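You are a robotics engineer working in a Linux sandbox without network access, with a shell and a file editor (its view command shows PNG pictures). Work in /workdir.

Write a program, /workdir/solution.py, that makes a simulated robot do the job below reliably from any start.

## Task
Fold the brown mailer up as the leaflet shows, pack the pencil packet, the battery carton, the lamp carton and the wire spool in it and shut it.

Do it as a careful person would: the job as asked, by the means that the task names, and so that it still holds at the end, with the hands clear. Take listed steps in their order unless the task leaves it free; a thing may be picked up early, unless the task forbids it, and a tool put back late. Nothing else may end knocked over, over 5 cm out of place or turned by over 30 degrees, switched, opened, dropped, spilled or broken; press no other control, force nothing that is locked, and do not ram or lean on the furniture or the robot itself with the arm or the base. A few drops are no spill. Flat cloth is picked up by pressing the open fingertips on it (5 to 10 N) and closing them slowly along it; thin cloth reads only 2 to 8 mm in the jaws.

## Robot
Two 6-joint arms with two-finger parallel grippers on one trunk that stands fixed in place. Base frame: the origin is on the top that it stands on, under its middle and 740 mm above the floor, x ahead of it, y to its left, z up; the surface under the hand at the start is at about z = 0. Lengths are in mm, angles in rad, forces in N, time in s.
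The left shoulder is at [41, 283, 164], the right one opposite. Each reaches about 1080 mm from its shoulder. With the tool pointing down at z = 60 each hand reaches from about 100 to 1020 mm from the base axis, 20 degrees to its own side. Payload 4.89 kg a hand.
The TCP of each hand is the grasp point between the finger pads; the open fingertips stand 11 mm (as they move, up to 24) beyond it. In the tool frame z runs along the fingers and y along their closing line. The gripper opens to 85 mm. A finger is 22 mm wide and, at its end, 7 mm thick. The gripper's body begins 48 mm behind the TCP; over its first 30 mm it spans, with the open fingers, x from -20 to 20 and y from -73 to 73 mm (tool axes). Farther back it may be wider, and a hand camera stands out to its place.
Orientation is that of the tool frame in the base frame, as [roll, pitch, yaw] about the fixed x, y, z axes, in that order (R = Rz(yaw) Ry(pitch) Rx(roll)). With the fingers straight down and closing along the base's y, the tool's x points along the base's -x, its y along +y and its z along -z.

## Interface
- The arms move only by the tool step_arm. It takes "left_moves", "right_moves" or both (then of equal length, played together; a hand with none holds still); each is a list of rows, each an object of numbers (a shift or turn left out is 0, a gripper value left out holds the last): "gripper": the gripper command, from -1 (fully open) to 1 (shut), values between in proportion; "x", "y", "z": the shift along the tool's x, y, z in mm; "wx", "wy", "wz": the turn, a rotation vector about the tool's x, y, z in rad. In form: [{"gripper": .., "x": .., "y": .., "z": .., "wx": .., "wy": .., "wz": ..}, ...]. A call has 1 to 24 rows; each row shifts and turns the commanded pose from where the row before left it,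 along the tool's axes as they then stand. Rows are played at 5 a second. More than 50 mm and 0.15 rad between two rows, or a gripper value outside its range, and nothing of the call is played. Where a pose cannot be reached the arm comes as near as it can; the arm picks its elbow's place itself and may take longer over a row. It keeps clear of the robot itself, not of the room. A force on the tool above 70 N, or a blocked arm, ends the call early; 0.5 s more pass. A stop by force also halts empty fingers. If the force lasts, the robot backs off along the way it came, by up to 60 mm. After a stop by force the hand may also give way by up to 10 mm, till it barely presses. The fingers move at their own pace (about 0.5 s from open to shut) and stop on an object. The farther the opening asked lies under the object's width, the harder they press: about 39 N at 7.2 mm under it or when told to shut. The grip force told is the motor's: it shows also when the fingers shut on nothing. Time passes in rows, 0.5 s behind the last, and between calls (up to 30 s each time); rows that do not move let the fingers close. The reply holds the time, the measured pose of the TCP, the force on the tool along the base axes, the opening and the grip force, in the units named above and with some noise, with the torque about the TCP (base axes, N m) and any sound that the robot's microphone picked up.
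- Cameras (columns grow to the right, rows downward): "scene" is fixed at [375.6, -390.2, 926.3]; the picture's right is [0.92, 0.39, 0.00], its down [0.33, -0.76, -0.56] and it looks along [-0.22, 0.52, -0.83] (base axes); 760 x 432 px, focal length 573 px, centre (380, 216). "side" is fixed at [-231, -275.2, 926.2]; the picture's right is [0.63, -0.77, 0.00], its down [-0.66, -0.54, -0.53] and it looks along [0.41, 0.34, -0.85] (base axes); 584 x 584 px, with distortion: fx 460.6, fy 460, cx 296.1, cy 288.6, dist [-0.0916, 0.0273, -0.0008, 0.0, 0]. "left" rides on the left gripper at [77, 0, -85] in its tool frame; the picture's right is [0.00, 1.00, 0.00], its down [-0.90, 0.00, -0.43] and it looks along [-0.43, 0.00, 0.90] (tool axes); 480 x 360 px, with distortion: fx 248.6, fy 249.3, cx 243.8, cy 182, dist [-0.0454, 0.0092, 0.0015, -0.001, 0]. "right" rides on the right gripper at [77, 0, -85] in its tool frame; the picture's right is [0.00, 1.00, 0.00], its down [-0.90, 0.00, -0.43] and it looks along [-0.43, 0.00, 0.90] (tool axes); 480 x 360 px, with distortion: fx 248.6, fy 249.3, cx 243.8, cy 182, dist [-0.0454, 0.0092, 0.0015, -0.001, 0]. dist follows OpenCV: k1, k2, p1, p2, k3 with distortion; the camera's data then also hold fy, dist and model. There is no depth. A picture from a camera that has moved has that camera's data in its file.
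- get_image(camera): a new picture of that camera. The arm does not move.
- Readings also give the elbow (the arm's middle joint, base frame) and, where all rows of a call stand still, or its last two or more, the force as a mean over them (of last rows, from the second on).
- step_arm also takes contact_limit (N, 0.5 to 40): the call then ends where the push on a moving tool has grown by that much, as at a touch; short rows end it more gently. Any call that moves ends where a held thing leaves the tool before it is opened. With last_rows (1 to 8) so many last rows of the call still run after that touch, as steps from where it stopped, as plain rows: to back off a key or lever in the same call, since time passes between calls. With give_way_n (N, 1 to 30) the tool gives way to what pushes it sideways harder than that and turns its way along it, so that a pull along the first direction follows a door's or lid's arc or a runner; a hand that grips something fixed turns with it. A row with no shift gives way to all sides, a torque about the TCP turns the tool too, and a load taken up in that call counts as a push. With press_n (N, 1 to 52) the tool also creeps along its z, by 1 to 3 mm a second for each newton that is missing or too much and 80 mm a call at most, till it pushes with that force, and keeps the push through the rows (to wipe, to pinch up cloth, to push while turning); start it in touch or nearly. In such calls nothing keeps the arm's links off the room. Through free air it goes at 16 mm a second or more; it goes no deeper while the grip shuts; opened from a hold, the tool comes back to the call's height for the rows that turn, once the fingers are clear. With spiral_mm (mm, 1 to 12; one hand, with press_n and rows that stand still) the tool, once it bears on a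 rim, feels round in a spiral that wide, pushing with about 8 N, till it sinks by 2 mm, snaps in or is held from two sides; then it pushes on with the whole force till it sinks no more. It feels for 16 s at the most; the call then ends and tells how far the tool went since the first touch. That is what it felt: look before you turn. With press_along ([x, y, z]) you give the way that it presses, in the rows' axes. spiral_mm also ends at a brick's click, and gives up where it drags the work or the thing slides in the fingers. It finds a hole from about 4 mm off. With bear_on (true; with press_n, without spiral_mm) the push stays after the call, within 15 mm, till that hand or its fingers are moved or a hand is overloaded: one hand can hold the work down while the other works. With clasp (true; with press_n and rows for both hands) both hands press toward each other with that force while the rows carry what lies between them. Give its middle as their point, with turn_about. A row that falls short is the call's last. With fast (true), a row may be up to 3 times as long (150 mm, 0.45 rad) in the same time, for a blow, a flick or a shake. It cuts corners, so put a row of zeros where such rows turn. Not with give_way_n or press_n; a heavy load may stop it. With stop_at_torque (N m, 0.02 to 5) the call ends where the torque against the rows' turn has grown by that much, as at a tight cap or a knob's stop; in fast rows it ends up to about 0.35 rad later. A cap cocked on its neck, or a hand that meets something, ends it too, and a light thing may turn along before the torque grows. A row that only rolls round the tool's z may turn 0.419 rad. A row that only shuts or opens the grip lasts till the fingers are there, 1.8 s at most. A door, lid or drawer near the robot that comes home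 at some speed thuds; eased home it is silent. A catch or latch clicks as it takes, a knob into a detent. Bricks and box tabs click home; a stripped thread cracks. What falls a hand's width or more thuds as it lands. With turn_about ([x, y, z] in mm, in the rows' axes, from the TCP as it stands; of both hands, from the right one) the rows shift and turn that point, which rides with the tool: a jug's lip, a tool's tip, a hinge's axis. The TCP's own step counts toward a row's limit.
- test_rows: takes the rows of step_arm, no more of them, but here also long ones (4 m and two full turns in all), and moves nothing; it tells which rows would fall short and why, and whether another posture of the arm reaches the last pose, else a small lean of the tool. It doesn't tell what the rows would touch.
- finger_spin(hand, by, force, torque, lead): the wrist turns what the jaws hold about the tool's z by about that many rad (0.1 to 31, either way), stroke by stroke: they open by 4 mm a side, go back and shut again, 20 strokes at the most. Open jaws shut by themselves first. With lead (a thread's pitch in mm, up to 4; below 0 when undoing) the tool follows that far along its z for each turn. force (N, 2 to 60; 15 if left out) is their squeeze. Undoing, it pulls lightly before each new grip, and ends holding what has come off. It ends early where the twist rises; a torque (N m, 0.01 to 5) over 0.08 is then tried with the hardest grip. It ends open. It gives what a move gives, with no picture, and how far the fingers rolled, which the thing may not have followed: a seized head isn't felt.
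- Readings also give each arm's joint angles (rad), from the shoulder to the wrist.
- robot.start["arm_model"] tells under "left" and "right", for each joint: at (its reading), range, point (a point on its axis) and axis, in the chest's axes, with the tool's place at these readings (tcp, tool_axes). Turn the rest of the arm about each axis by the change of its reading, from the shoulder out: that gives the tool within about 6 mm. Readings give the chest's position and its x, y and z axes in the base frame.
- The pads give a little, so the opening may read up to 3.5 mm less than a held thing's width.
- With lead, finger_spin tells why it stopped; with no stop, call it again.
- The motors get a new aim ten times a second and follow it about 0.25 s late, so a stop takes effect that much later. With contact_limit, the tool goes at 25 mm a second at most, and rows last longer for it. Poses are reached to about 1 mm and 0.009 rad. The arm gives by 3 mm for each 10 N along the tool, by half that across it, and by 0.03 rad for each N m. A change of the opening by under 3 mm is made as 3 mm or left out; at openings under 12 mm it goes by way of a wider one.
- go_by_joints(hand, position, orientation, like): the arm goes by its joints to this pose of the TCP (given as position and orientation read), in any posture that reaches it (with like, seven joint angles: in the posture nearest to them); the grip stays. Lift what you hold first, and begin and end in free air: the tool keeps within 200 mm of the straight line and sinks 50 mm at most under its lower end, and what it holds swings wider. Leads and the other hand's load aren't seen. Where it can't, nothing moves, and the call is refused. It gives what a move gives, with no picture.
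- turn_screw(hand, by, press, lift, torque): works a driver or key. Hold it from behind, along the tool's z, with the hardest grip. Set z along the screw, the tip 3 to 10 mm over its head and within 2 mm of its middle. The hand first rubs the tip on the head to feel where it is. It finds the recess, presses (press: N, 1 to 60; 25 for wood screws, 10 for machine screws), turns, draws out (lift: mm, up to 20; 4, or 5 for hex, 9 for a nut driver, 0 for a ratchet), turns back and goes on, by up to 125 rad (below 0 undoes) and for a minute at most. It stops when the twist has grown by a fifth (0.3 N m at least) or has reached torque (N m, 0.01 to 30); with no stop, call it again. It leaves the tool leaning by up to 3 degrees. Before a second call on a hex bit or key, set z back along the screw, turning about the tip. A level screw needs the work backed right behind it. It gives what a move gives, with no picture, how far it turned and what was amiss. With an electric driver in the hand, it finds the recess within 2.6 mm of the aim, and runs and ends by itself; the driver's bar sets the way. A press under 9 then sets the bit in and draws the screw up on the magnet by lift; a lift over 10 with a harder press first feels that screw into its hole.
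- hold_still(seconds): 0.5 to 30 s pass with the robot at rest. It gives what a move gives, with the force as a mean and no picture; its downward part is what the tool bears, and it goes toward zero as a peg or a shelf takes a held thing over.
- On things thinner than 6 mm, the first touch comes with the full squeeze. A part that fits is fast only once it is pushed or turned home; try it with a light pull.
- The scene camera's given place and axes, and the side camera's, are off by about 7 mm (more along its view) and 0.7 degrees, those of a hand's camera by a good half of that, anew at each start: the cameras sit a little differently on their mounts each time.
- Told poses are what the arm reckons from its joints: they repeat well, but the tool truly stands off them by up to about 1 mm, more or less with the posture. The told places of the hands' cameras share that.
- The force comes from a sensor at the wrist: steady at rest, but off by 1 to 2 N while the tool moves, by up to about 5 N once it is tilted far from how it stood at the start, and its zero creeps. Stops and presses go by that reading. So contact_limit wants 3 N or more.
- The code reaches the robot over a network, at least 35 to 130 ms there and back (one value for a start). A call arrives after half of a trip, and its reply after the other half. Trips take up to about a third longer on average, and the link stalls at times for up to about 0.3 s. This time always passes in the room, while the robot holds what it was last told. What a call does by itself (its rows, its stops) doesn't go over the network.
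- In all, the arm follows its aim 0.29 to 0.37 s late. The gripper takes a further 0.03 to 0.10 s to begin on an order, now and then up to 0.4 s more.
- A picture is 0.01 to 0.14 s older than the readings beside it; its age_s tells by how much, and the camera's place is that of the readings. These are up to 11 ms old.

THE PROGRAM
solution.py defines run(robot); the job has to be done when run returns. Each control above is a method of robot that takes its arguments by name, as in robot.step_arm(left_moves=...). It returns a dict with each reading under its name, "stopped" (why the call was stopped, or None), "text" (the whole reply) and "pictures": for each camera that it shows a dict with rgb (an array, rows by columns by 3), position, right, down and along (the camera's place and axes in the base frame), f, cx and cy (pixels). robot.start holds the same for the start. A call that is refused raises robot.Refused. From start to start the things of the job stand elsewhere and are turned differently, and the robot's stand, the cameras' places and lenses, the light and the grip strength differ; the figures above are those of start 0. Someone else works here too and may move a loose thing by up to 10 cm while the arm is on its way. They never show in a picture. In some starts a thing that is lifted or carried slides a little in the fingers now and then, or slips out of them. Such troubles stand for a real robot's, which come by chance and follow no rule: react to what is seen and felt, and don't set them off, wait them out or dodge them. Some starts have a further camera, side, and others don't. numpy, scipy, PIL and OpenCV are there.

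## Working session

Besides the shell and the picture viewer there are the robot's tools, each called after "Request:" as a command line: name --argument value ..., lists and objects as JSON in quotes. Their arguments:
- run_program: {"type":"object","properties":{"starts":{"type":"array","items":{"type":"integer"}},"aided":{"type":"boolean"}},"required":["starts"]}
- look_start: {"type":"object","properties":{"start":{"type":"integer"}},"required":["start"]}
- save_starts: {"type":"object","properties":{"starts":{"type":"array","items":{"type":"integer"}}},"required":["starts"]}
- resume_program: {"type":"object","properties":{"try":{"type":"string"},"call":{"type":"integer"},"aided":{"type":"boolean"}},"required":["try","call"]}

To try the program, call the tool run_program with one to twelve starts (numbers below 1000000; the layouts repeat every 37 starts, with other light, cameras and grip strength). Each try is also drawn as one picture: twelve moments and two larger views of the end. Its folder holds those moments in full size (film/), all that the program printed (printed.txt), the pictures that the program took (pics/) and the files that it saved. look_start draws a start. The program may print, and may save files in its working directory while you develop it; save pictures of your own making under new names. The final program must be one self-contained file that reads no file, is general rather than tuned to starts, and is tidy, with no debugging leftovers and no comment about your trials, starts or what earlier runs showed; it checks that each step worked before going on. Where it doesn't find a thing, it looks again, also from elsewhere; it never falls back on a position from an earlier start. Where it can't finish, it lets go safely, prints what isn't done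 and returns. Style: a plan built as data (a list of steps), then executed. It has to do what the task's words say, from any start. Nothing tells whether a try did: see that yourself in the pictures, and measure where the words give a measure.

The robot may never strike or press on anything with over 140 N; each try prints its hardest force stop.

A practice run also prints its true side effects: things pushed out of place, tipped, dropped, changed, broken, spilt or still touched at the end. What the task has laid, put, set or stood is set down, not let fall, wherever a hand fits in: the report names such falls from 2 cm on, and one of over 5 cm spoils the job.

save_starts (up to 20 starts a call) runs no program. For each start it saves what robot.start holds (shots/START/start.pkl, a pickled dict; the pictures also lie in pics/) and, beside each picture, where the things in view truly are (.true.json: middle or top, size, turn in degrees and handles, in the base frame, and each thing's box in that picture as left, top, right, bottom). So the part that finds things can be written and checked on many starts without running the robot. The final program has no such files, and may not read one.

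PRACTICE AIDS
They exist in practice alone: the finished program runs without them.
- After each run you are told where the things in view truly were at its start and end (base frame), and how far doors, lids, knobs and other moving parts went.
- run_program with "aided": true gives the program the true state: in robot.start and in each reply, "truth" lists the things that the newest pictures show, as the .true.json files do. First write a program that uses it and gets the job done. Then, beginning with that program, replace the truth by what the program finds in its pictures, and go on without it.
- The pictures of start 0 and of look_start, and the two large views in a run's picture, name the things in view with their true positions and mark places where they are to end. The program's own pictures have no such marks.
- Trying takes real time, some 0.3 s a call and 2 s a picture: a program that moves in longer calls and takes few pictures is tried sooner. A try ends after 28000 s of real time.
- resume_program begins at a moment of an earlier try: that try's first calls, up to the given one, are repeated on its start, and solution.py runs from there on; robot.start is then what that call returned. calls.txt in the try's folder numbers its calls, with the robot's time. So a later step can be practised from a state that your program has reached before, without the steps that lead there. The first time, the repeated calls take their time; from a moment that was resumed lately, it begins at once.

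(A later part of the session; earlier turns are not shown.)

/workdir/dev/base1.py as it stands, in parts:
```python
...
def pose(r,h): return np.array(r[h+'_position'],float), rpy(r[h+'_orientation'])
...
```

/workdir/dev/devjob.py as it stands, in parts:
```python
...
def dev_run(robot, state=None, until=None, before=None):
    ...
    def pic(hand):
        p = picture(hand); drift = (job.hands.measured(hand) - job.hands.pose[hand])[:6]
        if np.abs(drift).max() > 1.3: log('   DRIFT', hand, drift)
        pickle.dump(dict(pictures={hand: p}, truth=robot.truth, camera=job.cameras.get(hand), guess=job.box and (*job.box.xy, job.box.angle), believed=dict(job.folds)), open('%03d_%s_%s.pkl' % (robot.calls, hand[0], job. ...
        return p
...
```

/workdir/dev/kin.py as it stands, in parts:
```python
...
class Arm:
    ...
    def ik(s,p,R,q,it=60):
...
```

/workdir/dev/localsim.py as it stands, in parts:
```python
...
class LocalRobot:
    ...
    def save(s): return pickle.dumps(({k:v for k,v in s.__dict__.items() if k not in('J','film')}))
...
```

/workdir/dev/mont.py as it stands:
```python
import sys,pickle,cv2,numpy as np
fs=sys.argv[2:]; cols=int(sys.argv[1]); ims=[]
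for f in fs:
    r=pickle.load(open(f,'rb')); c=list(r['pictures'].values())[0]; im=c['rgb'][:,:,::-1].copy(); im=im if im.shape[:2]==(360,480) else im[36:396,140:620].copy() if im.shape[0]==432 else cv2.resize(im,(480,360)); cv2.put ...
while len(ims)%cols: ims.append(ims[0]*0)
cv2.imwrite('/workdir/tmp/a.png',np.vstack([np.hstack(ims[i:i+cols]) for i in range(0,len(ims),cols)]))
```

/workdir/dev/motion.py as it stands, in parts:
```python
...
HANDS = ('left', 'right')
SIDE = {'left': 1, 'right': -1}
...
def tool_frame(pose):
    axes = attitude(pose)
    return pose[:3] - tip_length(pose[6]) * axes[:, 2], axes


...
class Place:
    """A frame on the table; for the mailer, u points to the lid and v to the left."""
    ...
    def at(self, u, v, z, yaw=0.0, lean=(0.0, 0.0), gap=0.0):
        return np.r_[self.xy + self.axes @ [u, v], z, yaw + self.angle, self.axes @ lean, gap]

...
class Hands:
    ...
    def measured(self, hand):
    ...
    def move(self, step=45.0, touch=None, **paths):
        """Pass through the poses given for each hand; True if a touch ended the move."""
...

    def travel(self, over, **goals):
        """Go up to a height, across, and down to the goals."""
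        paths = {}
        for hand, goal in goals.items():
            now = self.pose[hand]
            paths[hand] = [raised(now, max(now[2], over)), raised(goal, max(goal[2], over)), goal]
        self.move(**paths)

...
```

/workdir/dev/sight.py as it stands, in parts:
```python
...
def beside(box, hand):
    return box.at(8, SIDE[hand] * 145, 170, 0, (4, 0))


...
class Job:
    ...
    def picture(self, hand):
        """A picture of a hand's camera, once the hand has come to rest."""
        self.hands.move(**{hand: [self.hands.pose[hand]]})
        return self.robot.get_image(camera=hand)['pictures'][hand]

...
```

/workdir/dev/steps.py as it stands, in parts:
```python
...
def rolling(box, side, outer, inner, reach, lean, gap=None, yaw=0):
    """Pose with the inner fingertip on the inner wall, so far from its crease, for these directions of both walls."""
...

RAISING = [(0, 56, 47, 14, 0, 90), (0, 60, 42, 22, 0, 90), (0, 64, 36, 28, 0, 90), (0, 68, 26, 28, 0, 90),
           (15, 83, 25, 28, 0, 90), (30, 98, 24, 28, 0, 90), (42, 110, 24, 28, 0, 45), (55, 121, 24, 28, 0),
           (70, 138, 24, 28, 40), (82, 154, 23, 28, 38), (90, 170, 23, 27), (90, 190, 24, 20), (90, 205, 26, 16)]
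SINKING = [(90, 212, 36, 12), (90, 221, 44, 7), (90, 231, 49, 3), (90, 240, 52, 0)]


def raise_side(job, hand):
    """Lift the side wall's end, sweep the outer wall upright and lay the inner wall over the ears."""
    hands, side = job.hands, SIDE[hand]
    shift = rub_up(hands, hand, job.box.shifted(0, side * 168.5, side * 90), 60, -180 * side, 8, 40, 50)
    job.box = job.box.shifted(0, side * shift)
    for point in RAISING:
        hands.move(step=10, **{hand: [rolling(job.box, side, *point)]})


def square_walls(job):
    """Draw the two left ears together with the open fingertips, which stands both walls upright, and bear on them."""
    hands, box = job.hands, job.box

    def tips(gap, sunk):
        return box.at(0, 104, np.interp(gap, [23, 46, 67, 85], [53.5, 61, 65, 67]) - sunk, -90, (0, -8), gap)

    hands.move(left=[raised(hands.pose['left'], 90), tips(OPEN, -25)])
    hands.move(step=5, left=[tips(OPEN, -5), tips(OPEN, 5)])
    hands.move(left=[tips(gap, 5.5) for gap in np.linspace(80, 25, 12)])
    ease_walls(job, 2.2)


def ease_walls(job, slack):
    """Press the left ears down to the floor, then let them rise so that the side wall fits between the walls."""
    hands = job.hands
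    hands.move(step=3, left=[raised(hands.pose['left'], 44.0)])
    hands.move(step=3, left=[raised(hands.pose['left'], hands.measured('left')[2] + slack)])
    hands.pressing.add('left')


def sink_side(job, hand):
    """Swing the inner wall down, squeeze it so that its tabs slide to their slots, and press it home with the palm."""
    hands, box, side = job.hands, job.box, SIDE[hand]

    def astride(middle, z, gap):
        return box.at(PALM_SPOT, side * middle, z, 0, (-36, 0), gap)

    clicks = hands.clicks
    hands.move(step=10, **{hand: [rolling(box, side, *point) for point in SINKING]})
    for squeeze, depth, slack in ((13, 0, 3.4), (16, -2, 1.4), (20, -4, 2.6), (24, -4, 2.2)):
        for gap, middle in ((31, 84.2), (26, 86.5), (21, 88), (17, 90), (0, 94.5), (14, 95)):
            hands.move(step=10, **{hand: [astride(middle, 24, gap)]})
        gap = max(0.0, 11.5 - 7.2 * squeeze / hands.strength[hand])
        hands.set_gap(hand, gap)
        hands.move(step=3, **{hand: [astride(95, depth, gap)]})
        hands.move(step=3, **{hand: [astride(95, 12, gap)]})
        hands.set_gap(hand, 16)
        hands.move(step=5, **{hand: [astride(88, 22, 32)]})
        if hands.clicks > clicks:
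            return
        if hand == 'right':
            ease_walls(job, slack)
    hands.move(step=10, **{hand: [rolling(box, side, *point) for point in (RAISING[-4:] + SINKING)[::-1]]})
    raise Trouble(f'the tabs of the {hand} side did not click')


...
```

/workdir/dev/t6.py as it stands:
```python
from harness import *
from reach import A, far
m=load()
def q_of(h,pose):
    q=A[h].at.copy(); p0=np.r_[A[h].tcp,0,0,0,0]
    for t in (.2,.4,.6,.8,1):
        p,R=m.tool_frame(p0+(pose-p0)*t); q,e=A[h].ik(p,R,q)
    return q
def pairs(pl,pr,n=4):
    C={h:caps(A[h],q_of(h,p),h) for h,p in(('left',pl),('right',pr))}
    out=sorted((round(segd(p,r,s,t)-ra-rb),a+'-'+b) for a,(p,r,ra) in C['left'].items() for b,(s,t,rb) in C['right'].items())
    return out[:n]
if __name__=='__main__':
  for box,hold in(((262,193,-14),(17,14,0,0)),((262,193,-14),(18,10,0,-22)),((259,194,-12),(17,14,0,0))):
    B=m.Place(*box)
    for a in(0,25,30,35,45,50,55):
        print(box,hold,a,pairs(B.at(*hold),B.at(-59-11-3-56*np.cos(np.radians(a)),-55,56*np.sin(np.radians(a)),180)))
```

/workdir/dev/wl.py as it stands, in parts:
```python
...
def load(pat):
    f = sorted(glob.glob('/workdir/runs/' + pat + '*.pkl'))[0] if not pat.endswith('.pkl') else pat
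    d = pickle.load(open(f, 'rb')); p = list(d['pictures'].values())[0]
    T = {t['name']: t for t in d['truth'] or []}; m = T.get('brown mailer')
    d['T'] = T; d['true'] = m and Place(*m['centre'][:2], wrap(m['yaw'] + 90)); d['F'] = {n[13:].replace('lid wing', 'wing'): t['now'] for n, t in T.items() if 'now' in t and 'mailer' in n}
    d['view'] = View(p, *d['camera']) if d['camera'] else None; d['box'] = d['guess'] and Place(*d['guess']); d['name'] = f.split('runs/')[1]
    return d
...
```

```bash
cd /workdir/dev; ./W 100 's14 (raise|sink)' 'lfe|lbe|lwt|liw' 40 | tail -11; ./T 40 'DRIFT|STOP|^S' 170 100; ls ../runs/100*/film | head -20
```

```text
351 raise_sid L[21 128.7 74] F[1 1 1] F[1 -4 14] w40/10 [0 -1 0] lbe=89 liw=22 lwt=4
352 raise_sid L[20.9 107.2 74.2] F[2 3 1] F[0 -4 15] w37/10 [0 -1 0] lbe=90 liw=26 lwt=8
353 raise_sid L[21.4 87.7 73.2] F[2 3 4] F[0 -3 13] w30/10 [0 -1 0] lbe=90 liw=34 lwt=15
354 raise_sid L[21.7 87.2 68.2] F[1 5 9] F[0 -4 15] w30/10 [0 -1 0] lbe=90 liw=38 lwt=17
355 raise_sid L[21.8 87.5 62.4] F[0 4 9] F[1 -3 14] w32/10 [0 -1 0] lbe=90 liw=36 lwt=18
356 sink_side L[22.6 86.5 34] F[2 5 13] F[0 -3 14] w40/10 [0 -1 0] lbe=90 lfe=90 liw=39 lwt=63
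357 sink_side L[23.6 86.6 31.5] F[12 6 23] F[0 -3 12] w42/10 [-1 -1 0] lbe=90 lfe=90 liw=32 lwt=100
358 sink_side L[23.4 86.6 31.2] F[10 -2 22] F[0 -3 11] w42/10 [-1 -1 0] lbe=90 lfe=90 liw=32 lwt=99
359 sink_side L[23.2 86.8 30.9] F[10 -5 23] F[-1 -4 14] w42/10 [-1 -1 0] lbe=90 lfe=90 liw=32 lwt=99
360 sink_side L[23.1 87 30.9] F[7 -10 24] F[-1 -4 16] w42/10 [-1 -1 0] lbe=90 lfe=90 liw=32 lwt=99
361 sink_side L[22.8 87.2 31.2] F[6 -10 26] F[-1 -4 17] w42/10 [-1 -1 0] lbe=90 lfe=90 liw=32 lwt=99
== 100_start42
 DRIFT right [0.8 -0.5 1.7 -0.4 -0.1 -0 ]
 DRIFT right [0.7 -0.1 1.8 -0.1 -0.1 -0 ]
 DRIFT right [0.6 -0.2 2 0 0.3 -0.2]
 DRIFT right [0.9 -0.2 2 0.1 0.3 -0.2]
 DRIFT right [0.8 -0.3 2.1 0.1 0.3 -0.2]
 STOP 271 stopped in row 4 (left hand): the held thing left the tool; 
S11 ok fold the right side call 302 t487 F40 row=90/- rwt=90/91 riw=90/- click, click
S12 ok square the left front ear call 320 t518 F18 lfe=89/-
S13 ok square the left back ear call 326 t530 F18 lbe=87/-
 DRIFT left [-0.6 -0.1 -1.6 -0.1 -0.1 0.1]
 DRIFT left [-0.7 -0.2 -1.4 -0.5 0 -0.1]
 DRIFT left [-0.3 -0.8 -1.4 -0.6 0 -0.1]
 DRIFT left [-0.5 -0.3 -1.4 -0.4 -0.3 -0.2]
 DRIFT left [0.1 0.5 -1.4 -0.4 -0.2 0 ]
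S14 FAILED fold the left side call 436 t682 F28 low=47/- lwt=43/56 liw=37/19
00_327s.png
01_344s.png
02_383s.png
03_405s.png
04_442s.png
05_466s.png
06_518s.png
07_547s.png
08_577s.png
09_608s.png
10_676s.png
11_688s.png
```

```bash
cd /workdir/dev; ls ../runs/100*/ | head -40; grep -n "^35[3-9]\|^36[0-3]" ../runs/100*/calls.txt | cut -c1-200; ls; sed -n 1,60p gap.py
```

```text
197_r_s11.pkl
204_r_s11.pkl
221_r_s11.pkl
224_r_s11.pkl
231_r_s11.pkl
302_r_s11.pkl
305_l_s12.pkl
314_l_s12.pkl
320_l_s12.pkl
326_l_s13.pkl
368_l_s14.pkl
371_l_s14.pkl
381_l_s14.pkl
401_l_s14.pkl
404_l_s14.pkl
414_l_s14.pkl
436_l_s14.pkl
calls.txt
film
film.png
log.txt
pics
printed.txt
s11.state
s12.state
s13.state
s14.state
solution.py
watch.txt
353:353 570.1 s step_arm
354:354 571.8 s step_arm
355:355 573.2 s step_arm
356:356 575.2 s step_arm
357:357 577.0 s step_arm
358:358 577.9 s step_arm
359:359 578.7 s step_arm
360:360 579.5 s step_arm
361:361 580.4 s step_arm
362:362 581.8 s step_arm
363:363 582.6 s step_arm
L
S
T
W
b1
base0.py
base1.py
cam.py
devjob.py
dry.py
g1.py
g2.py
gap.py
harness.py
kin.py
localsim.py
mk
mont.py
motion.py
old
plan.py
reach.py
sight.py
steps.py
t0.py
t1.py
t10.py
t11.py
t12.py
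t13.py
t14.py
t15.py
t16.py
t17.py
t18.py
t19.py
t2.py
t20.py
t21.py
t3.py
t4.py
t5.py
t6.py
t7.py
t8.py
t9.py
v1.py
v2.py
v3.py
v4.py
v5.py
v6.py
v7.py
v8.py
vlib.py
w1.py
w2.py
wl.py
import numpy as np, mujoco, localsim, types
from scipy.spatial.transform import Rotation as Rot
from harness import load
m=load()
Sim=[v for v in vars(localsim).values() if isinstance(v,type) and hasattr(v,'step_arm')][0]
sim=Sim(0,0,0,check=False); M,D=sim.m,sim.d
AB={''.join(w[0] for w in n.split()):n for n,*_ in localsim.PAN}
PG={a:M.geom(n).id for a,n in AB.items()}
HG={h:[i for i in range(M.ngeom) if M.geom(i).name.startswith(h+' ') and M.geom(i).name not in AB.values()] for h in('left','right')}
from scipy.spatial import ConvexHull
PL={''.join(w[0] for w in n.split()):(M.body(n).id,np.array(h),ConvexHull(np.array(poly)).equations) for n,p,h,a,poly,L in localsim.PAN}
def pts(k):
    g=M.geom(k); z=g.size*1000
    if g.type==mujoco.mjtGeom.mjGEOM_CYLINDER: return np.array([(z[0]*np.cos(a),z[0]*np.sin(a),h) for a in np.arange(0,6.28,.15) for h in np.arange(-z[1],z[1]+1,6)])
    if g.type==mujoco.mjtGeom.mjGEOM_MESH:
        i=g.dataid[0]; V=M.mesh_vert[M.mesh_vertadr[i]:][:M.mesh_vertnum[i]]*1000.; return np.concatenate([np.linspace(a,b,12) for a in V for b in V])
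    G=np.stack(np.meshgrid(*[np.linspace(-x,x,int(x/1.6)+2) for x in z]),-1).reshape(-1,3); return G[(abs(abs(G)-z)<1e-6).any(1)]
PT={k:pts(k) for h in HG for k in HG[h]}
def state(**f):
    for a,n in AB.items(): D.qpos[sim.J[n].qposadr[0]]=np.radians(f.get(a,0))
def dist(h,pose):
    p,R=m.tool_frame(pose); a=M.jnt_qposadr[M.body(h+'f').jntadr[0]]
    D.qpos[a:a+3]=p/1000; D.qpos[a+3:a+7]=Rot.from_matrix(R).as_quat()[[3,0,1,2]]; D.joint(h+'a').qpos=D.joint(h+'b').qpos=pose[6]/2000
    for k in 'xyz': D.joint(h+k).qpos=0
    sim.shape(h); mujoco.mj_kinematics(M,D); out={}
    P=np.concatenate([(D.geom_xpos[k]*1000+PT[k]@D.geom_xmat[k].reshape(3,3).T) for k in HG[h]]); own=np.concatenate([[k]*len(PT[k]) for k in HG[h]])
    for a,(body,o,eq) in PL.items():
        L=(P-D.xpos[body]*1000)@D.xmat[body].reshape(3,3); dz=abs(L[:,2])-1.5; dp=((L[:,:2]+o)@eq[:,:2].T+eq[:,2]).max(1)
        d=np.where((dz<0)&(dp<0),np.maximum(dz,dp),np.hypot(np.maximum(dz,0),np.maximum(dp,0))); i=d.argmin(); out[a]=(d[i],M.geom(own[i]).name.split()[1])
    return out
class Probe(m.Hands):
    """Runs a step with the card frozen; prints the small clearances of each move."""
    def __init__(s,left,right,limit=11,only=None):
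        s.pose=dict(left=left,right=right); s.hands=s; s.box=m.Place(0,0,0); s.pressing=set(); s.limit=limit; s.n=0; s.only=only; s.clicks=0; s.strength=dict(left=30,right=30); s.after={}
    def move(s,step=45,touch=None,**paths):
        s.n+=1; w={}
        for i,goals in enumerate(zip(*paths.values())):
            for h,g in zip(paths,goals):
                a=s.pose[h]; n=3*s.rows_needed(a,g,12)
                if not s.only or s.n in s.only:
                  for q in np.linspace(a,g,n+1)[1:]:
                    for k,v in dist(h,q).items():
                        if v[0]<w.get(k,(s.limit,))[0]: w[k]=(*v,i)
                s.pose[h]=g
        if w: print('  move',s.n,' '.join(f'{k}:{v[0]:.0f}({v[1]}@{v[2]})' for k,v in w.items()))
    def press(s,h,*a): s.move(**{h:[m.resting(m.raised(s.pose[h],3))]}); return 0
    def grip(s,h,*a): pass
    def note(s,t=''):
        if t in s.after: state(**s.after[t])
B=m.Place(0,0,0)
```

```bash
cd /workdir/dev; python3 -c "
from PIL import Image
im=Image.open('../runs/100_start42/film/08_577s.png'); print(im.size); im.save('tmp/a.png')"
```

```text
(640, 400)Traceback (most recent call last):
  File "<string>", line 3, in <module>
    im=Image.open('../runs/100_start42/film/08_577s.png'); print(im.size); im.save('tmp/a.png')
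                                                                           ~~~~~~~^^^^^^^^^^^^^
    fp = builtins.open(filename, "w+b")
FileNotFoundError: [Errno 2] No such file or directory: 'tmp/a.png'
```

View /workdir/dev/tmp/a.png

```text
The path /workdir/dev/tmp/a.png does not exist. Please provide a valid path.
```

```bash
cd /workdir/dev; ls -d /workdir/tmp /tmp/a.png 2>&1; grep -n "a.png" mont.py wl.py; python3 -c "
from PIL import Image
im=Image.open('../runs/100_start42/film/08_577s.png'); im.resize((1280,800)).save('/workdir/tmp/a.png')"
```

```text
ls: cannot access '/tmp/a.png': No such file or directory
/workdir/tmp
mont.py:6:cv2.imwrite('/workdir/tmp/a.png',np.vstack([np.hstack(ims[i:i+cols]) for i in range(0,len(ims),cols)]))
wl.py:20:    cv2.imwrite('/workdir/tmp/a.png', np.vstack([np.hstack(ims[i:i + cols]) for i in range(0, len(ims), cols)]))
```

View /workdir/tmp/a.png

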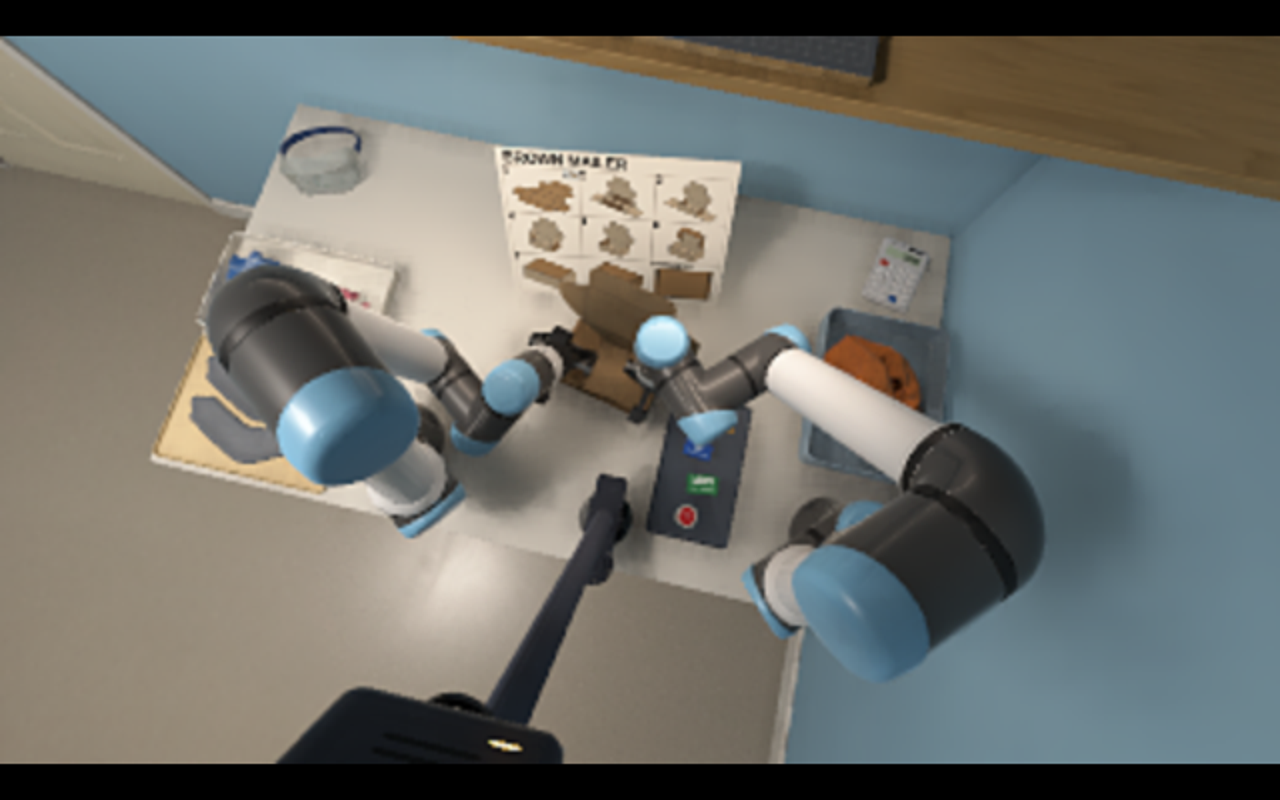

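```bash
cd /workdir/dev; python3 - <<'E'
import re
s=open('steps.py').read()
old=s[s.index("RAISING = ["):s.index("def raise_side")]
new='''RAISING = [(0, 56, 47, 14, 0, 90), (0, 60, 42, 22, 0, 90), (0, 64, 36, 28, 0, 90), (0, 68, 26, 28, 0, 90),
           (15, 83, 25, 28, 0, 90), (30, 98, 24, 28, 0, 90), (42, 110, 24, 28, 0, 45), (55, 121, 24, 28, 0),
           (70, 135, 27, 28, 0), (84, 146, 31, 26, 0), (90, 154, 32, 20, 0),
           (90, 156, 32, 18, 14), (90, 158, 32, 18, 27), (90, 162, 32, 18, 39), (90, 176, 32, 18), (90, 194, 33, 16)]
SINKING = [(90, 207, 40, 12), (90, 218, 45, 8), (90, 230, 49, 3), (90, 240, 52, 0)]


'''
s=s.replace(old,new)
s=s.replace("ease_walls(job, 2.2)","ease_walls(job, 3.4)").replace("((13, 0, 3.4), (16, -2, 1.4), (20, -4, 2.6), (24, -4, 2.2))","((13, 0, 4.2), (16, -2, 2.4), (20, -4, 3.4), (24, -4, 3.0))")
open('steps.py','w').write(s)
s=open('motion.py').read()
s=s.replace('''    def travel(self, over''','''    def settle(self, hand):
        """Let a free hand come to rest, and correct its tracked pose where that has drifted."""
        self.move(**{hand: [self.pose[hand]]})
        drift = (self.measured(hand) - self.pose[hand])[:3]
        self.pose[hand] = self.pose[hand] + np.r_[drift * (np.abs(drift) > 1), np.zeros(4)]

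    def travel(self, over''')
open('motion.py','w').write(s)
s=open('sight.py').read()
s=s.replace("        self.hands.move(**{hand: [self.hands.pose[hand]]})\n","        self.hands.settle(hand)\n")
open('sight.py','w').write(s)
s=open('devjob.py').read()
s=s.replace("p = picture(hand); drift = (job.hands.measured(hand) - job.hands.pose[hand])[:6]","was = job.hands.pose[hand]; p = picture(hand); drift = (job.hands.measured(hand) - was)[:6]")
open('devjob.py','w').write(s)
E
./mk dev 090_start42 s10 16
```

```text
S10 ok fold the left back ear call 194 t327 F30 lbe=87/81
```

Request:
resume_program --try "090_start42" --call 194 --aided true

```text
start 42: the program ran to its end; ended at 612 s after 198 calls; force stops 1, the hardest at 71 N; side effects: none; picture: runs/101_start42/film.png
truly, at the start (base frame, mm): brown mailer middle [92.0, 197.0, 2.0], turned -116.0 degrees; pencil packet middle [227.0, -154.0, 13.0], turned -87.0 degrees; brown mailer inside top [96.0, 195.0, 3.0], turned -116.0 degrees; battery carton middle [165.0, -142.0, 14.0], turned -95.0 degrees; lamp carton middle [102.0, -164.0, 13.0], turned -84.0 degrees; wire spool middle [37.0, -146.0, 14.0], turned -90.0 degrees; mailer leaflet middle [536.0, 100.0, 133.0], turned -81.0 degrees; calculator middle [620.0, -475.0, 10.0], turned -102.0 degrees; orange t-shirt middle [359.0, -441.0, 39.0], its own corners (two of the hem, then the upper outer ends) [[419.0, -417.0, 5.0], [368.0, -464.0, 5.0], [251.0, -431.0, 5.0], [334.0, -402.0, 5.0]], the middle of its top edge [343.0, -419.0, 80.0], 17% lying open; shirt tub middle [340.0, -455.0, 35.0], turned 0.0 degrees; grey work board middle [555.0, 155.0, 700.0], turned -90.0 degrees; brown mailer left lid wing middle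 [302.0, 217.0, 2.0], turned to 0.0 degrees (shut 90.0, open 0.0); brown mailer tuck flap middle [329.0, 80.0, 2.0], turned to -0.0 degrees (shut 90.0, open 0.0)
truly, at the end (base frame, mm): brown mailer middle [242.0, 99.0, 49.0], turned -84.0 degrees; pencil packet middle [227.0, -154.0, 13.0], turned -87.0 degrees; brown mailer inside top [246.0, 99.0, 46.0], turned -84.0 degrees; battery carton middle [165.0, -142.0, 14.0], turned -95.0 degrees; lamp carton middle [102.0, -164.0, 13.0], turned -84.0 degrees; wire spool middle [37.0, -146.0, 14.0], turned -90.0 degrees; brown mailer front wall middle [232.0, 98.0, 116.0], turned to 88.2 degrees (shut 90.0, open 0.0); brown mailer right front ear middle [257.0, 5.0, 94.0], turned to 89.5 degrees (shut 90.0, open 0.0); brown mailer right wall top middle [303.0, 9.0, 86.0], turned to 82.1 degrees (shut 90.0, open 0.0); brown mailer left front ear middle [238.0, 195.0, 94.0], turned to 88.0 degrees (shut 90.0, open 0.0); brown mailer right outer wall middle [278.0, 4.0, 67.0], turned to 89.6 degrees (shut 90.0, open 0.0); brown mailer right inner wall middle [278.0, 11.0, 68.0], turned to 97.2 degrees (shut 90.0, open 0.0); brown mailer left inner wall middle [289.0, 219.0, 91.0], turned to 74.6 degrees (shut 90.0, open 0.0); brown mailer left wall top middle [270.0, 242.0, 79.0], turned to 21.4 degrees (shut 90.0, open 0.0); brown mailer right back ear middle [297.0, 9.0, 39.0], turned to 89.5 degrees (shut 90.0, open 0.0); brown mailer left outer wall middle [250.0, 219.0, 63.0], turned to 50.2 degrees (shut 90.0, open 0.0)
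truly, parts that move: brown mailer left lid wing turns from 90 (shut) to 0 (open) degrees: 0 at the start, -0.6 to 0.2 on the way, -0.6 at the end; brown mailer tuck flap turns from 90 (shut) to 0 (open) degrees: -0 at the start, -0 to 1 on the way, 1 at the end; brown mailer right outer wall turns from 90 (shut) to 0 (open) degrees: -0.1 at the start, -0.1 to 97.5 on the way, 89.6 at the end; brown mailer right wall top turns from 90 (shut) to 0 (open) degrees: 1 at the start, 0.5 to 86.6 on the way, 82.1 at the end; brown mailer right inner wall turns from 90 (shut) to 0 (open) degrees: -0 at the start, -0 to 133.5 on the way, 97.2 at the end; brown mailer right back ear turns from 90 (shut) to 0 (open) degrees: 80.3 at the start, 80.2 to 106.3 on the way, 89.5 at the end; brown mailer right front ear turns from 90 (shut) to 0 (open) degrees: 80.9 at the start, 80.8 to 112.7 on the way, 89.5 at the end; brown mailer right lid wing turns from 90 (shut) to 0 (open) degrees: 0.1 at the start, -1.4 to 0.1 on the way, -1.2 at the end
The left hand could not draw back: the left hand fell short of its pose.
While trying to fold the left side: the left hand fell short of its pose; stopped in row 9 (left hand): the force on the tool passed its limit at 71 N (the readings are from after the stop); the commanded pose is now the measured one.
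While trying to fold the left side: the mailer was not found; the mailer was not found.
While trying to fold the left side: the mailer was not found; the mailer was not found.
```

```bash
cd /workdir/dev; ./T 20 'TROUBLE|DRIFT|STOP|^S' 170; ./W 101 's11 (raise|sink|ease|square)' 'fw|bw|rwt|riw|row' 70 | tail -n +9;  ./W 101 's14 (raise|sink|let)' 'fw|bw|lwt|liw|low' 60 | tail -n +9
```

```text
== 101_start42
 DRIFT left [1 3.9 1.3 -0.7 0.8 1.8]
 DRIFT left [0.6 0.4 0.5 -0.7 0.6 1.8]
 DRIFT left [0.4 0.2 1.5 -0.7 0.8 1.8]
TROUBLE 346 the mailer was not found [('fold_side', 1045), ('hold_box', 1062), ('lk', 1477)] 
 DRIFT left [-0.1 -3.8 -2.8 -0.8 0.4 1.7]
 DRIFT left [1.1 3.6 0.9 -0.7 0.5 1.8]
 DRIFT left [-0.5 0.8 2.1 -0.7 0.5 1.8]
 DRIFT left [-0.3 0.7 0.7 -0.7 0.5 1.8]
TROUBLE 360 the mailer was not found [('check', 658), ('lk', 1477), ('look', 647)] 
 DRIFT left [-1.9 -3.4 -1.7 -0.8 0.7 1.9]
 DRIFT left [1.4 3.4 0.8 -0.8 0.6 1.7]
 DRIFT left [0 1 1.4 -0.8 0.6 1.7]
 DRIFT left [-0.3 0.6 1.5 -0.8 0.6 1.7]
TROUBLE 374 the mailer was not found [('fold_side', 1045), ('hold_box', 1062), ('lk', 1477)] 
 DRIFT left [-0.9 -3 -2.2 -0.8 0.8 1.7]
 DRIFT left [0.4 3.2 0.4 -0.8 0.7 1.8]
 DRIFT left [0.1 0.4 1.5 -0.8 0.7 1.8]
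 DRIFT left [0.2 0.4 0.8 -0.8 0.7 1.8]
TROUBLE 388 the mailer was not found [('check', 658), ('lk', 1477), ('look', 647)] 
S14 FAILED fold the left side call 390 t610 F20 low=0/50 lwt=0/21 liw=0/75 thud
229 raise_sid R[16.5 -133.6 79.6] F[-2 0 32] F[1 -2 1] w0/0 [0 1 0] bw=63.5 fw=70.7 riw=22 row=64 rwt=7
230 raise_sid R[22.7 -109.7 86.4] F[-2 0 32] F[0 -3 1] w0/0 [0 1 0] bw=63.4 fw=70.5 riw=22 row=79 rwt=7
231 raise_sid R[22.8 -85 89.1] F[-2 0 32] F[1 -2 1] w0/0 [0 1 0] bw=63.4 fw=70.5 riw=22 row=94 rwt=8
232 raise_sid R[22.9 -72.6 87.7] F[-2 0 32] F[1 -3 1] w0/0 [0 1 0] bw=63.4 fw=69.8 riw=29 row=98 rwt=12
233 raise_sid R[22.7 -77.9 85.8] F[-2 0 32] F[1 -1 4] w0/14 [0 1 0] bw=63.2 fw=68.8 riw=32 row=97 rwt=13
234 raise_sid R[22.4 -82.7 83.2] F[-1 0 32] F[1 -1 4] w0/27 [0 1 0] bw=63.1 fw=68.4 riw=34 row=97 rwt=14
235 raise_sid R[22.4 -85.8 79.9] F[-2 0 32] F[0 -1 4] w0/39 [0 1 0] bw=62.9 fw=68.0 riw=36 row=97 rwt=15
236 raise_sid R[22.8 -82.9 73.3] F[-2 0 32] F[1 -1 4] w0/37 [0 1 0] bw=62.9 fw=67.8 riw=45 row=97 rwt=21
237 raise_sid R[22.6 -81.8 63.3] F[-2 0 32] F[0 -1 4] w0/37 [0 1 0] bw=62.9 fw=67.7 riw=66 row=96 rwt=24
238 square_wa L[-0 104.2 92.5] F[0 -1 1] F[0 -1 4] w85/37 [0 1 0] bw=62.9 fw=67.6 riw=67 row=96 rwt=24
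239 square_wa L[1 104.4 65.1] F[0 1 10] F[1 -1 4] w87/37 [0 1 0] bw=65.0 fw=69.6 riw=67 row=96 rwt=24
241 square_wa L[0.5 104 51.3] F[0 0 7] F[1 -2 3] w24/36 [0 1 0] bw=90.6 fw=92.4 riw=73 row=90 rwt=25
242 ease_wall L[1 104 49.8] F[0 1 16] F[1 -2 2] w26/36 [0 1 0] bw=91.8 fw=92.4 riw=73 row=90 rwt=24
243 ease_wall L[0.1 103.6 54] F[0 0 2] F[1 -2 3] w24/36 [0 1 0] bw=87.6 fw=87.1 riw=73 row=90 rwt=24
244 sink_side R[21.9 -84.9 29.8] F[0 -1 3] F[1 0 2] w24/30 [0 2 -1] bw=87.6 fw=85.3 riw=127 row=89 rwt=23
245 sink_side R[22.1 -83.8 25.6] F[1 -1 2] F[2 -2 2] w24/30 [0 1 0] bw=87.3 fw=85.8 riw=132 row=90 rwt=21
246 sink_side R[22.4 -85.8 24.6] F[0 -1 2] F[1 1 0] w24/24 [0 1 0] bw=87.1 fw=85.8 riw=134 row=90 rwt=26
249 sink_side R[22.2 -87.5 24.6] F[0 -1 1] F[2 0 1] w24/22 [0 1 0] bw=87.6 fw=85.8 riw=130 row=90 rwt=33
250 sink_side R[21.9 -89.9 23.6] F[0 -1 1] F[1 0 -2] w24/19 [-1 0 0] bw=87.6 fw=85.3 riw=129 row=90 rwt=38
251 sink_side R[22.3 -94.1 23.4] F[0 -1 1] F[2 0 -1] w24/9 [-1 1 0] bw=87.6 fw=85.3 riw=122 row=90 rwt=57
252 sink_side R[22.4 -94.3 23.2] F[0 0 1] F[1 -1 -1] w24/14 [-1 -2 0] bw=87.1 fw=85.3 riw=124 row=90 rwt=49
253 sink_side R[22.5 -94.5 23.2] F[0 -1 0] F[1 -1 -1] w24/10 [-1 0 0] bw=87.1 fw=85.3 riw=122 row=90 rwt=57
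254 sink_side R[21.3 -93.4 12.6] F[-1 0 0] F[2 -7 33] w24/10 [-1 1 0] bw=87.1 fw=84.1 riw=95 row=90 rwt=86
255 sink_side R[21.1 -93.7 13.1] F[-1 0 1] F[0 1 2] w24/10 [-1 1 0] bw=87.6 fw=87.1 riw=94 row=90 rwt=87
256 sink_side R[21.1 -93.8 13.5] F[-1 0 0] F[1 0 -1] w24/16 [-1 1 0] bw=87.6 fw=87.6 riw=94 row=90 rwt=86
257 sink_side R[22 -88.2 21.8] F[-1 0 0] F[1 0 -2] w24/32 [-1 1 0] bw=87.6 fw=87.6 riw=94 row=90 rwt=86
312 raise_sid L[15.9 134 79.4] F[1 1 0] F[0 -5 16] w0/10 [1 -2 -1] bw=87.6 fw=87.6 liw=22 low=65 lwt=4
313 raise_sid L[22.1 110.4 86.9] F[1 2 0] F[0 -5 16] w0/10 [1 -2 -1] bw=87.6 fw=87.6 liw=22 low=80 lwt=4
314 raise_sid L[21.8 85 90.1] F[3 3 1] F[0 -5 15] w0/10 [0 -1 -1] bw=87.5 fw=87.8 liw=30 low=90 lwt=10
315 raise_sid L[22.4 72.4 88.1] F[1 3 2] F[-1 -5 16] w0/10 [0 -1 -1] bw=87.6 fw=87.6 liw=39 low=90 lwt=19
316 raise_sid L[22 77.5 86.3] F[2 0 2] F[0 -5 16] w14/10 [0 -1 0] bw=87.6 fw=87.6 liw=40 low=90 lwt=19
317 raise_sid L[21.5 82.5 82.9] F[1 0 3] F[0 -4 15] w27/10 [0 -1 0] bw=87.6 fw=87.6 liw=42 low=90 lwt=20
318 raise_sid L[21.6 86.3 79.3] F[0 0 3] F[0 -5 16] w40/10 [0 -1 0] bw=87.6 fw=87.6 liw=45 low=90 lwt=21
319 raise_sid L[21.8 82.9 72.8] F[1 2 3] F[0 -4 13] w36/10 [0 -1 0] bw=87.6 fw=87.6 liw=51 low=90 lwt=28
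320 raise_sid L[22.2 82 63.2] F[1 0 3] F[0 -4 15] w37/10 [0 -1 0] bw=87.6 fw=87.6 liw=64 low=90 lwt=32
321 sink_side L[22 84.5 29.9] F[1 -1 2] F[0 -4 15] w30/10 [0 -1 0] bw=87.6 fw=87.6 liw=116 low=89 lwt=34
322 sink_side L[21 84.1 25.1] F[-1 1 2] F[1 -3 12] w30/10 [0 -1 0] bw=87.6 fw=87.6 liw=124 low=90 lwt=30
323 sink_side L[21.9 86.7 25] F[-1 1 1] F[0 -4 15] w24/10 [0 -1 0] bw=87.6 fw=87.6 liw=130 low=90 lwt=30
324 sink_side L[21.8 88 24.7] F[1 0 1] F[0 -4 15] w21/10 [0 -1 0] bw=87.6 fw=87.6 liw=131 low=90 lwt=33
325 sink_side L[21.8 89.6 24.8] F[-1 0 2] F[1 -3 15] w18/10 [0 -1 0] bw=87.6 fw=88.2 liw=128 low=90 lwt=39
326 sink_side L[21.9 93.6 25.5] F[0 10 2] F[-1 -5 15] w10/10 [0 -1 0] bw=88.2 fw=88.2 liw=124 low=90 lwt=55
327 let_go L[21.6 90.1 24.6] F[0 -1 2] F[1 -4 14] w22/10 [0 -1 0] bw=88.2 fw=88.2 liw=122 low=90 lwt=45
328 let_go L[21.6 90.1 24.5] F[0 -1 1] F[-1 -6 18] w22/10 [0 -1 0] bw=88.2 fw=88.2 liw=122 low=90 lwt=45
329 let_go R[-0.7 -96.5 24.6] F[0 0 2] F[0 -1 2] w22/21 [0 1 0] bw=88.2 fw=88.2 liw=121 low=90 lwt=43
330 let_go R[-0.3 -96.6 124.9] F[0 0 1] F[0 -1 0] w22/21 [0 1 0] bw=88.0 fw=88.1 liw=121 low=90 lwt=43
332 let_go L[6.1 126.8 161.2] F[0 -8 -2] F[1 6 3] w30/22 [-31 39 -2] bw=48.5 fw=127.9 liw=120 low=90 lwt=42
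333 let_go L[7.1 124.4 249] F[0 -1 0] F[0 -1 1] w30/22 [-49 32 19] bw=87.6 fw=88.2 liw=75
334 let_go R[1.5 -82.1 240.9] F[0 -1 0] F[0 -1 1] w30/22 [-49 32 19] fw=88.2 liw=75 low=50 lwt=21
347 let_go L[-50.7 69.5 281.5] F[1 -1 0] F[0 -2 1] w85/22 [-49 32 19] bw=33.5 fw=88.2 liw=75 low=50 lwt=21
348 let_go R[1.9 -83 249.7] F[1 0 0] F[0 -1 0] w85/22 [-49 32 19] bw=33.5 fw=88.2 liw=75 low=50 lwt=21
361 let_go L[-51.4 69.8 280.7] F[1 0 1] F[0 -1 0] w84/22 [-49 32 19] bw=33.5 fw=88.2 liw=75 low=50 lwt=21
362 let_go R[2 -83 249.5] F[1 0 1] F[0 -2 1] w84/22 [-49 32 19] bw=33.5 fw=88.2 liw=75 low=50 lwt=21
375 let_go L[-51.4 69.7 281.5] F[0 0 0] F[0 -2 1] w84/22 [-49 32 19] bw=33.5 fw=88.2 liw=75 low=50 lwt=21
376 let_go R[1.9 -83 249.5] F[1 0 0] F[0 -2 1] w84/22 [-49 32 19] bw=33.5 fw=88.2 liw=75 low=50 lwt=21
389 let_go L[-50.9 69.7 280.8] F[1 -1 0] F[0 -1 1] w85/22 [-49 32 19] bw=33.5 fw=88.2 liw=75 low=50 lwt=21
390 let_go R[2 -83 249.5] F[1 -1 0] F[0 -2 1] w85/22 [-49 32 19] bw=33.5 fw=88.2 liw=75 low=50 lwt=21
391 let_go L[-50.9 69.7 280.8] F[1 -1 0] F[0 -2 0] w85/22 [-49 32 19] bw=33.5 fw=88.2 liw=75 low=50 lwt=21
392 let_go R[2 -83 249.5] F[1 -1 0] F[0 -2 0] w85/22 [-49 32 19] bw=33.5 fw=88.2 liw=75 low=50 lwt=21
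```

```bash
cd /workdir/dev; cat kin.py | head -50; cat dry.py | head -40; ./T 20 'TROUBLE' 260 | head -5; ./W 101 's14 sink' 'x' 3 >/dev/null; grep "S13\|look" ../runs/101*/log.txt | tail -8 | cut -c1-150
```

```text
import numpy as np, pickle
from scipy.spatial.transform import Rotation as Rot
def rv(w):
    t=np.sqrt(w@w)
    if t<1e-12: return np.eye(3)
    k=w/t; K=np.array([[0,-k[2],k[1]],[k[2],0,-k[0]],[-k[1],k[0],0]])
    return np.eye(3)+np.sin(t)*K+(1-np.cos(t))*K@K
IDX=[0,1,3,4,5,6]
class Arm:
    def __init__(s,m,chest=(0,0,164)):
        s.at=np.array(m['at'])[IDX]; s.rng=np.array(m['range'])[IDX]
        s.pt=np.array(m['point'])[IDX]+chest; s.ax=np.array(m['axis'])[IDX]; s.ax/=np.linalg.norm(s.ax,axis=1)[:,None]
        s.tcp=np.array(m['tcp'])+chest; s.R=Rot.from_matrix(np.array(m['tool_axes']).T).as_matrix()
    def fk(s,q):
        R=np.eye(3);t=np.zeros(3);P=[];A=[]
        for i in range(6):
            P.append(R@s.pt[i]+t);A.append(R@s.ax[i])
            Q=rv(s.ax[i]*(q[i]-s.at[i])); t=R@(s.pt[i]-Q@s.pt[i])+t; R=R@Q
        return R@s.tcp+t,R@s.R,np.array(P),np.array(A)
    def ik(s,p,R,q,it=60):
        q=np.array(q,float)
        for k in range(it):
            p1,R1,P,A=s.fk(q); e=np.r_[(p-p1)/300,Rot.from_matrix(R@R1.T).as_rotvec()]
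            if e@e<1e-9: break
            J=np.vstack([np.cross(A,p1-P).T/300,A.T])
            d=np.linalg.solve(J.T@J+1e-4*np.eye(6),J.T@e); m=abs(d).max()
            q+=d*min(1,0.3/m)
        return q,np.sqrt(e@e)
    def margin(s,q): return np.minimum(q-s.rng[:,0],s.rng[:,1]-q)
if __name__=='__main__':
    d=pickle.load(open('/workdir/shots/0/start.pkl','rb'))
    np.set_printoptions(precision=2,suppress=True)
    D=np.diag([-1.,1,-1])
    for h in ('left','right'):
        a=Arm(d['arm_model'][h])
        for p in [(100,200,10),(50,200,10),(0,200,10),(100,280,10),(200,200,10),(200,100,10),(300,100,10),(30,-150,10)]:
            q,e=a.ik(np.array(p,float),D,a.at)
            print(h,p,q,round(e,4),a.margin(q).min().round(2),a.fk(q)[2][2:].round(0).tolist())
from t6 import *
class Dry:
    """kinematics only"""
    def __init__(s,m,box,left,right):
        s.box=box; s.hands=s; s.m=m; s.pose=dict(left=np.array(left,float),right=np.array(right,float)); s.q={h:q_of(h,s.pose[h]) for h in H}; s.worst={}; s.out=[]; s.pressing=set(); s.extra=None
    def move(s,step=45,touch=None,**paths):
        for goals in zip(*paths.values()):
            n=max(s.m.Hands.rows_needed(s.pose[h],g,45) for h,g in zip(paths,goals)); a=dict(s.pose)
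            for k in range(1,n+1):
                for h,g in zip(paths,goals):
                    s.pose[h]=a[h]+(g-a[h])*k/n; s.q[h],e=A[h].ik(*s.m.tool_frame(s.pose[h]),s.q[h])
                    if e>.003: s.worst['IK']=(-1,h)
                cl=clearance(A,s.q)
                if s.extra is not None:
                    for h in H:
                        c=caps(A[h],s.q[h],h)
                        for nm in('fore','w1','w2'):
                            p,b,r=c[nm]; t=np.clip((s.extra-p)@(b-p)/((b-p)@(b-p)),0,1); dd=np.linalg.norm(s.extra-p-t[:,None]*(b-p),axis=1).min()-r
                            if dd<cl.get('card',(1e9,))[0]: cl['card']=(dd,h[0]+':'+nm)
                for key,v in cl.items():
                    if v[0]<s.worst.get(key,(LIM[key],))[0]: s.worst[key]=v
    def travel(s,over,**g): s.m.Hands.travel(s,over,**g)
    def lift(s,h,z): s.m.Hands.lift(s,h,z)
    def grip(s,h,*a): s.pose[h]=np.r_[s.pose[h][:6],0]
    def press(s,h,*a): s.move(**{h:[s.m.resting(s.m.raised(s.pose[h],3))]}); return 0
    def opening(s,h): return 3
    def note(s,t=''):
        if s.worst: s.out.append(t[:14]+': '+' '.join(f'{k}={v[0]:.0f}({v[1]})' for k,v in s.worst.items()))
        s.worst={}
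== 101_start42
TROUBLE 326 the left hand fell short of its pose [('fold_side', 1049), ('sink_side', 1025), ('move', 1498)] 
TROUBLE 331 stopped in row 9 (left hand): the force on the tool passed its limit at 71 N (the readings are from after the stop); the commanded pose is now the measured one [('check', 658), ('lk', 1477), ('look', 634)] stopped in row 9 (left hand): the force on
TROUBLE 346 the mailer was not found [('fold_side', 1045), ('hold_box', 1062), ('lk', 1477)] 
TROUBLE 360 the mailer was not found [('check', 658), ('lk', 1477), ('look', 647)] 
S13 ok square the left back ear call 286 t486 F18 lbe=87/-
TROUBLE 331 stopped in row 9 (left hand): the force on the tool passed its limit at 71 N (the readings are from after the stop); the commanded pose is
   look 346 l beside (282 57|-13) moved [0. 0. 0.] err [ 35.3 -46.1 -19.5] n115/0.36 x8
   look 360 l beside (282 57|-13) moved [0. 0. 0.] err [ 35.3 -46.1 -19.5] n117/0.39 x24 low=0 lwt=0 liw=0
TROUBLE 360 the mailer was not found [('check', 658), ('lk', 1477), ('look', 647)] 
   look 374 l beside (282 57|-13) moved [0. 0. 0.] err [ 35.3 -46.1 -19.5] n116/0.36 x8
   look 388 l beside (282 57|-13) moved [0. 0. 0.] err [ 35.3 -46.1 -19.5] n122/0.39 x24 low=0 lwt=0 liw=0
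TROUBLE 388 the mailer was not found [('check', 658), ('lk', 1477), ('look', 647)] 
```

```bash
cd /workdir/dev; cat > k1.py <<'E'
import numpy as np, pickle
from kin import Arm
np.set_printoptions(precision=2,suppress=True,linewidth=160)
exec(open('motion.py').read()+open('sight.py').read()+open('steps.py').read())
d=pickle.load(open('/workdir/shots/0/start.pkl','rb'))
A={h:Arm(d['arm_model'][h]) for h in HANDS}
def q_of(h,pose):
    q=A[h].at.copy(); start=np.array([515,220*SIDE[h],290,0,0,0,0.])
    for p in np.linspace(start,pose,8): q,e=A[h].ik(*tool_frame(p),q)
    return q,e
if __name__=='__main__':
    print(A['left'].rng.T)
    for pl in [(282,57,-13),(280,55,-6),(280,45,-8),(290,50,-10),(295,45,-8),(300,45,-10),(290,40,-6)]:
        b=Place(*pl); out=[]
        for p in [b.at(22,94.5,24,0,(-36,0),0),b.at(22,94.5,12,0,(-36,0),9),b.at(0,246,0,-90),b.at(0,224,42,-90),rolling(b,1,0,64,36,28,0,90),rolling(b,1,0,68,26,28,0,90),rolling(b,1,30,98,24,28,0,90),rolling(b,1,55,121,24,28,0),beside(b,'left')]:
            q,e=q_of('left',p); out.append(q[2])
        print(pl,np.array(out), 'corner', b.at(-60,-100,0)[:2], b.at(60,-100,0)[:2], 'wing',b.at(62,139,0)[:2],b.at(62,-139,0)[:2])
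E
python3 k1.py
```

```text
[[-2.97 -1.66  0.03 -1.15 -2.97 -3.05]
 [ 2.97  1.95  2.86  4.76  2.97  3.05]]
(282, 57, -13) [2.79 2.79 2.65 2.58 2.62 2.64 2.6  2.59 2.22] corner [201.04 -26.94] [317.97 -53.93] wing [373.68 178.49] [311.14 -92.38]
(280, 55, -6) [2.77 2.77 2.72 2.64 2.72 2.73 2.68 2.66 2.25] corner [209.88 -38.18] [329.22 -50.72] wing [356.19 186.76] [327.13 -89.72]
(280, 45, -8) [2.75 2.75 2.69 2.61 2.69 2.71 2.66 2.64 2.23] corner [206.67 -45.68] [325.5  -62.38] wing [360.74 174.02] [ 322.05 -101.28]
(290, 50, -10) [2.75 2.76 2.66 2.58 2.65 2.66 2.62 2.6  2.21] corner [213.55 -38.06] [331.72 -58.9 ] wing [375.2  176.12] [326.92 -97.65]
(295, 45, -8) [2.73 2.73 2.66 2.58 2.66 2.68 2.63 2.61 2.21] corner [221.67 -45.68] [340.5  -62.38] wing [375.74 174.02] [ 337.05 -101.28]
(300, 45, -10) [2.73 2.73 2.63 2.56 2.62 2.64 2.6  2.58 2.19] corner [223.55 -43.06] [341.72 -63.9 ] wing [385.2  171.12] [ 336.92 -102.65]
(290, 40, -6) [2.72 2.72 2.69 2.6  2.7  2.71 2.66 2.64 2.22] corner [219.88 -53.18] [339.22 -65.72] wing [366.19 171.76] [ 337.13 -104.72]
```

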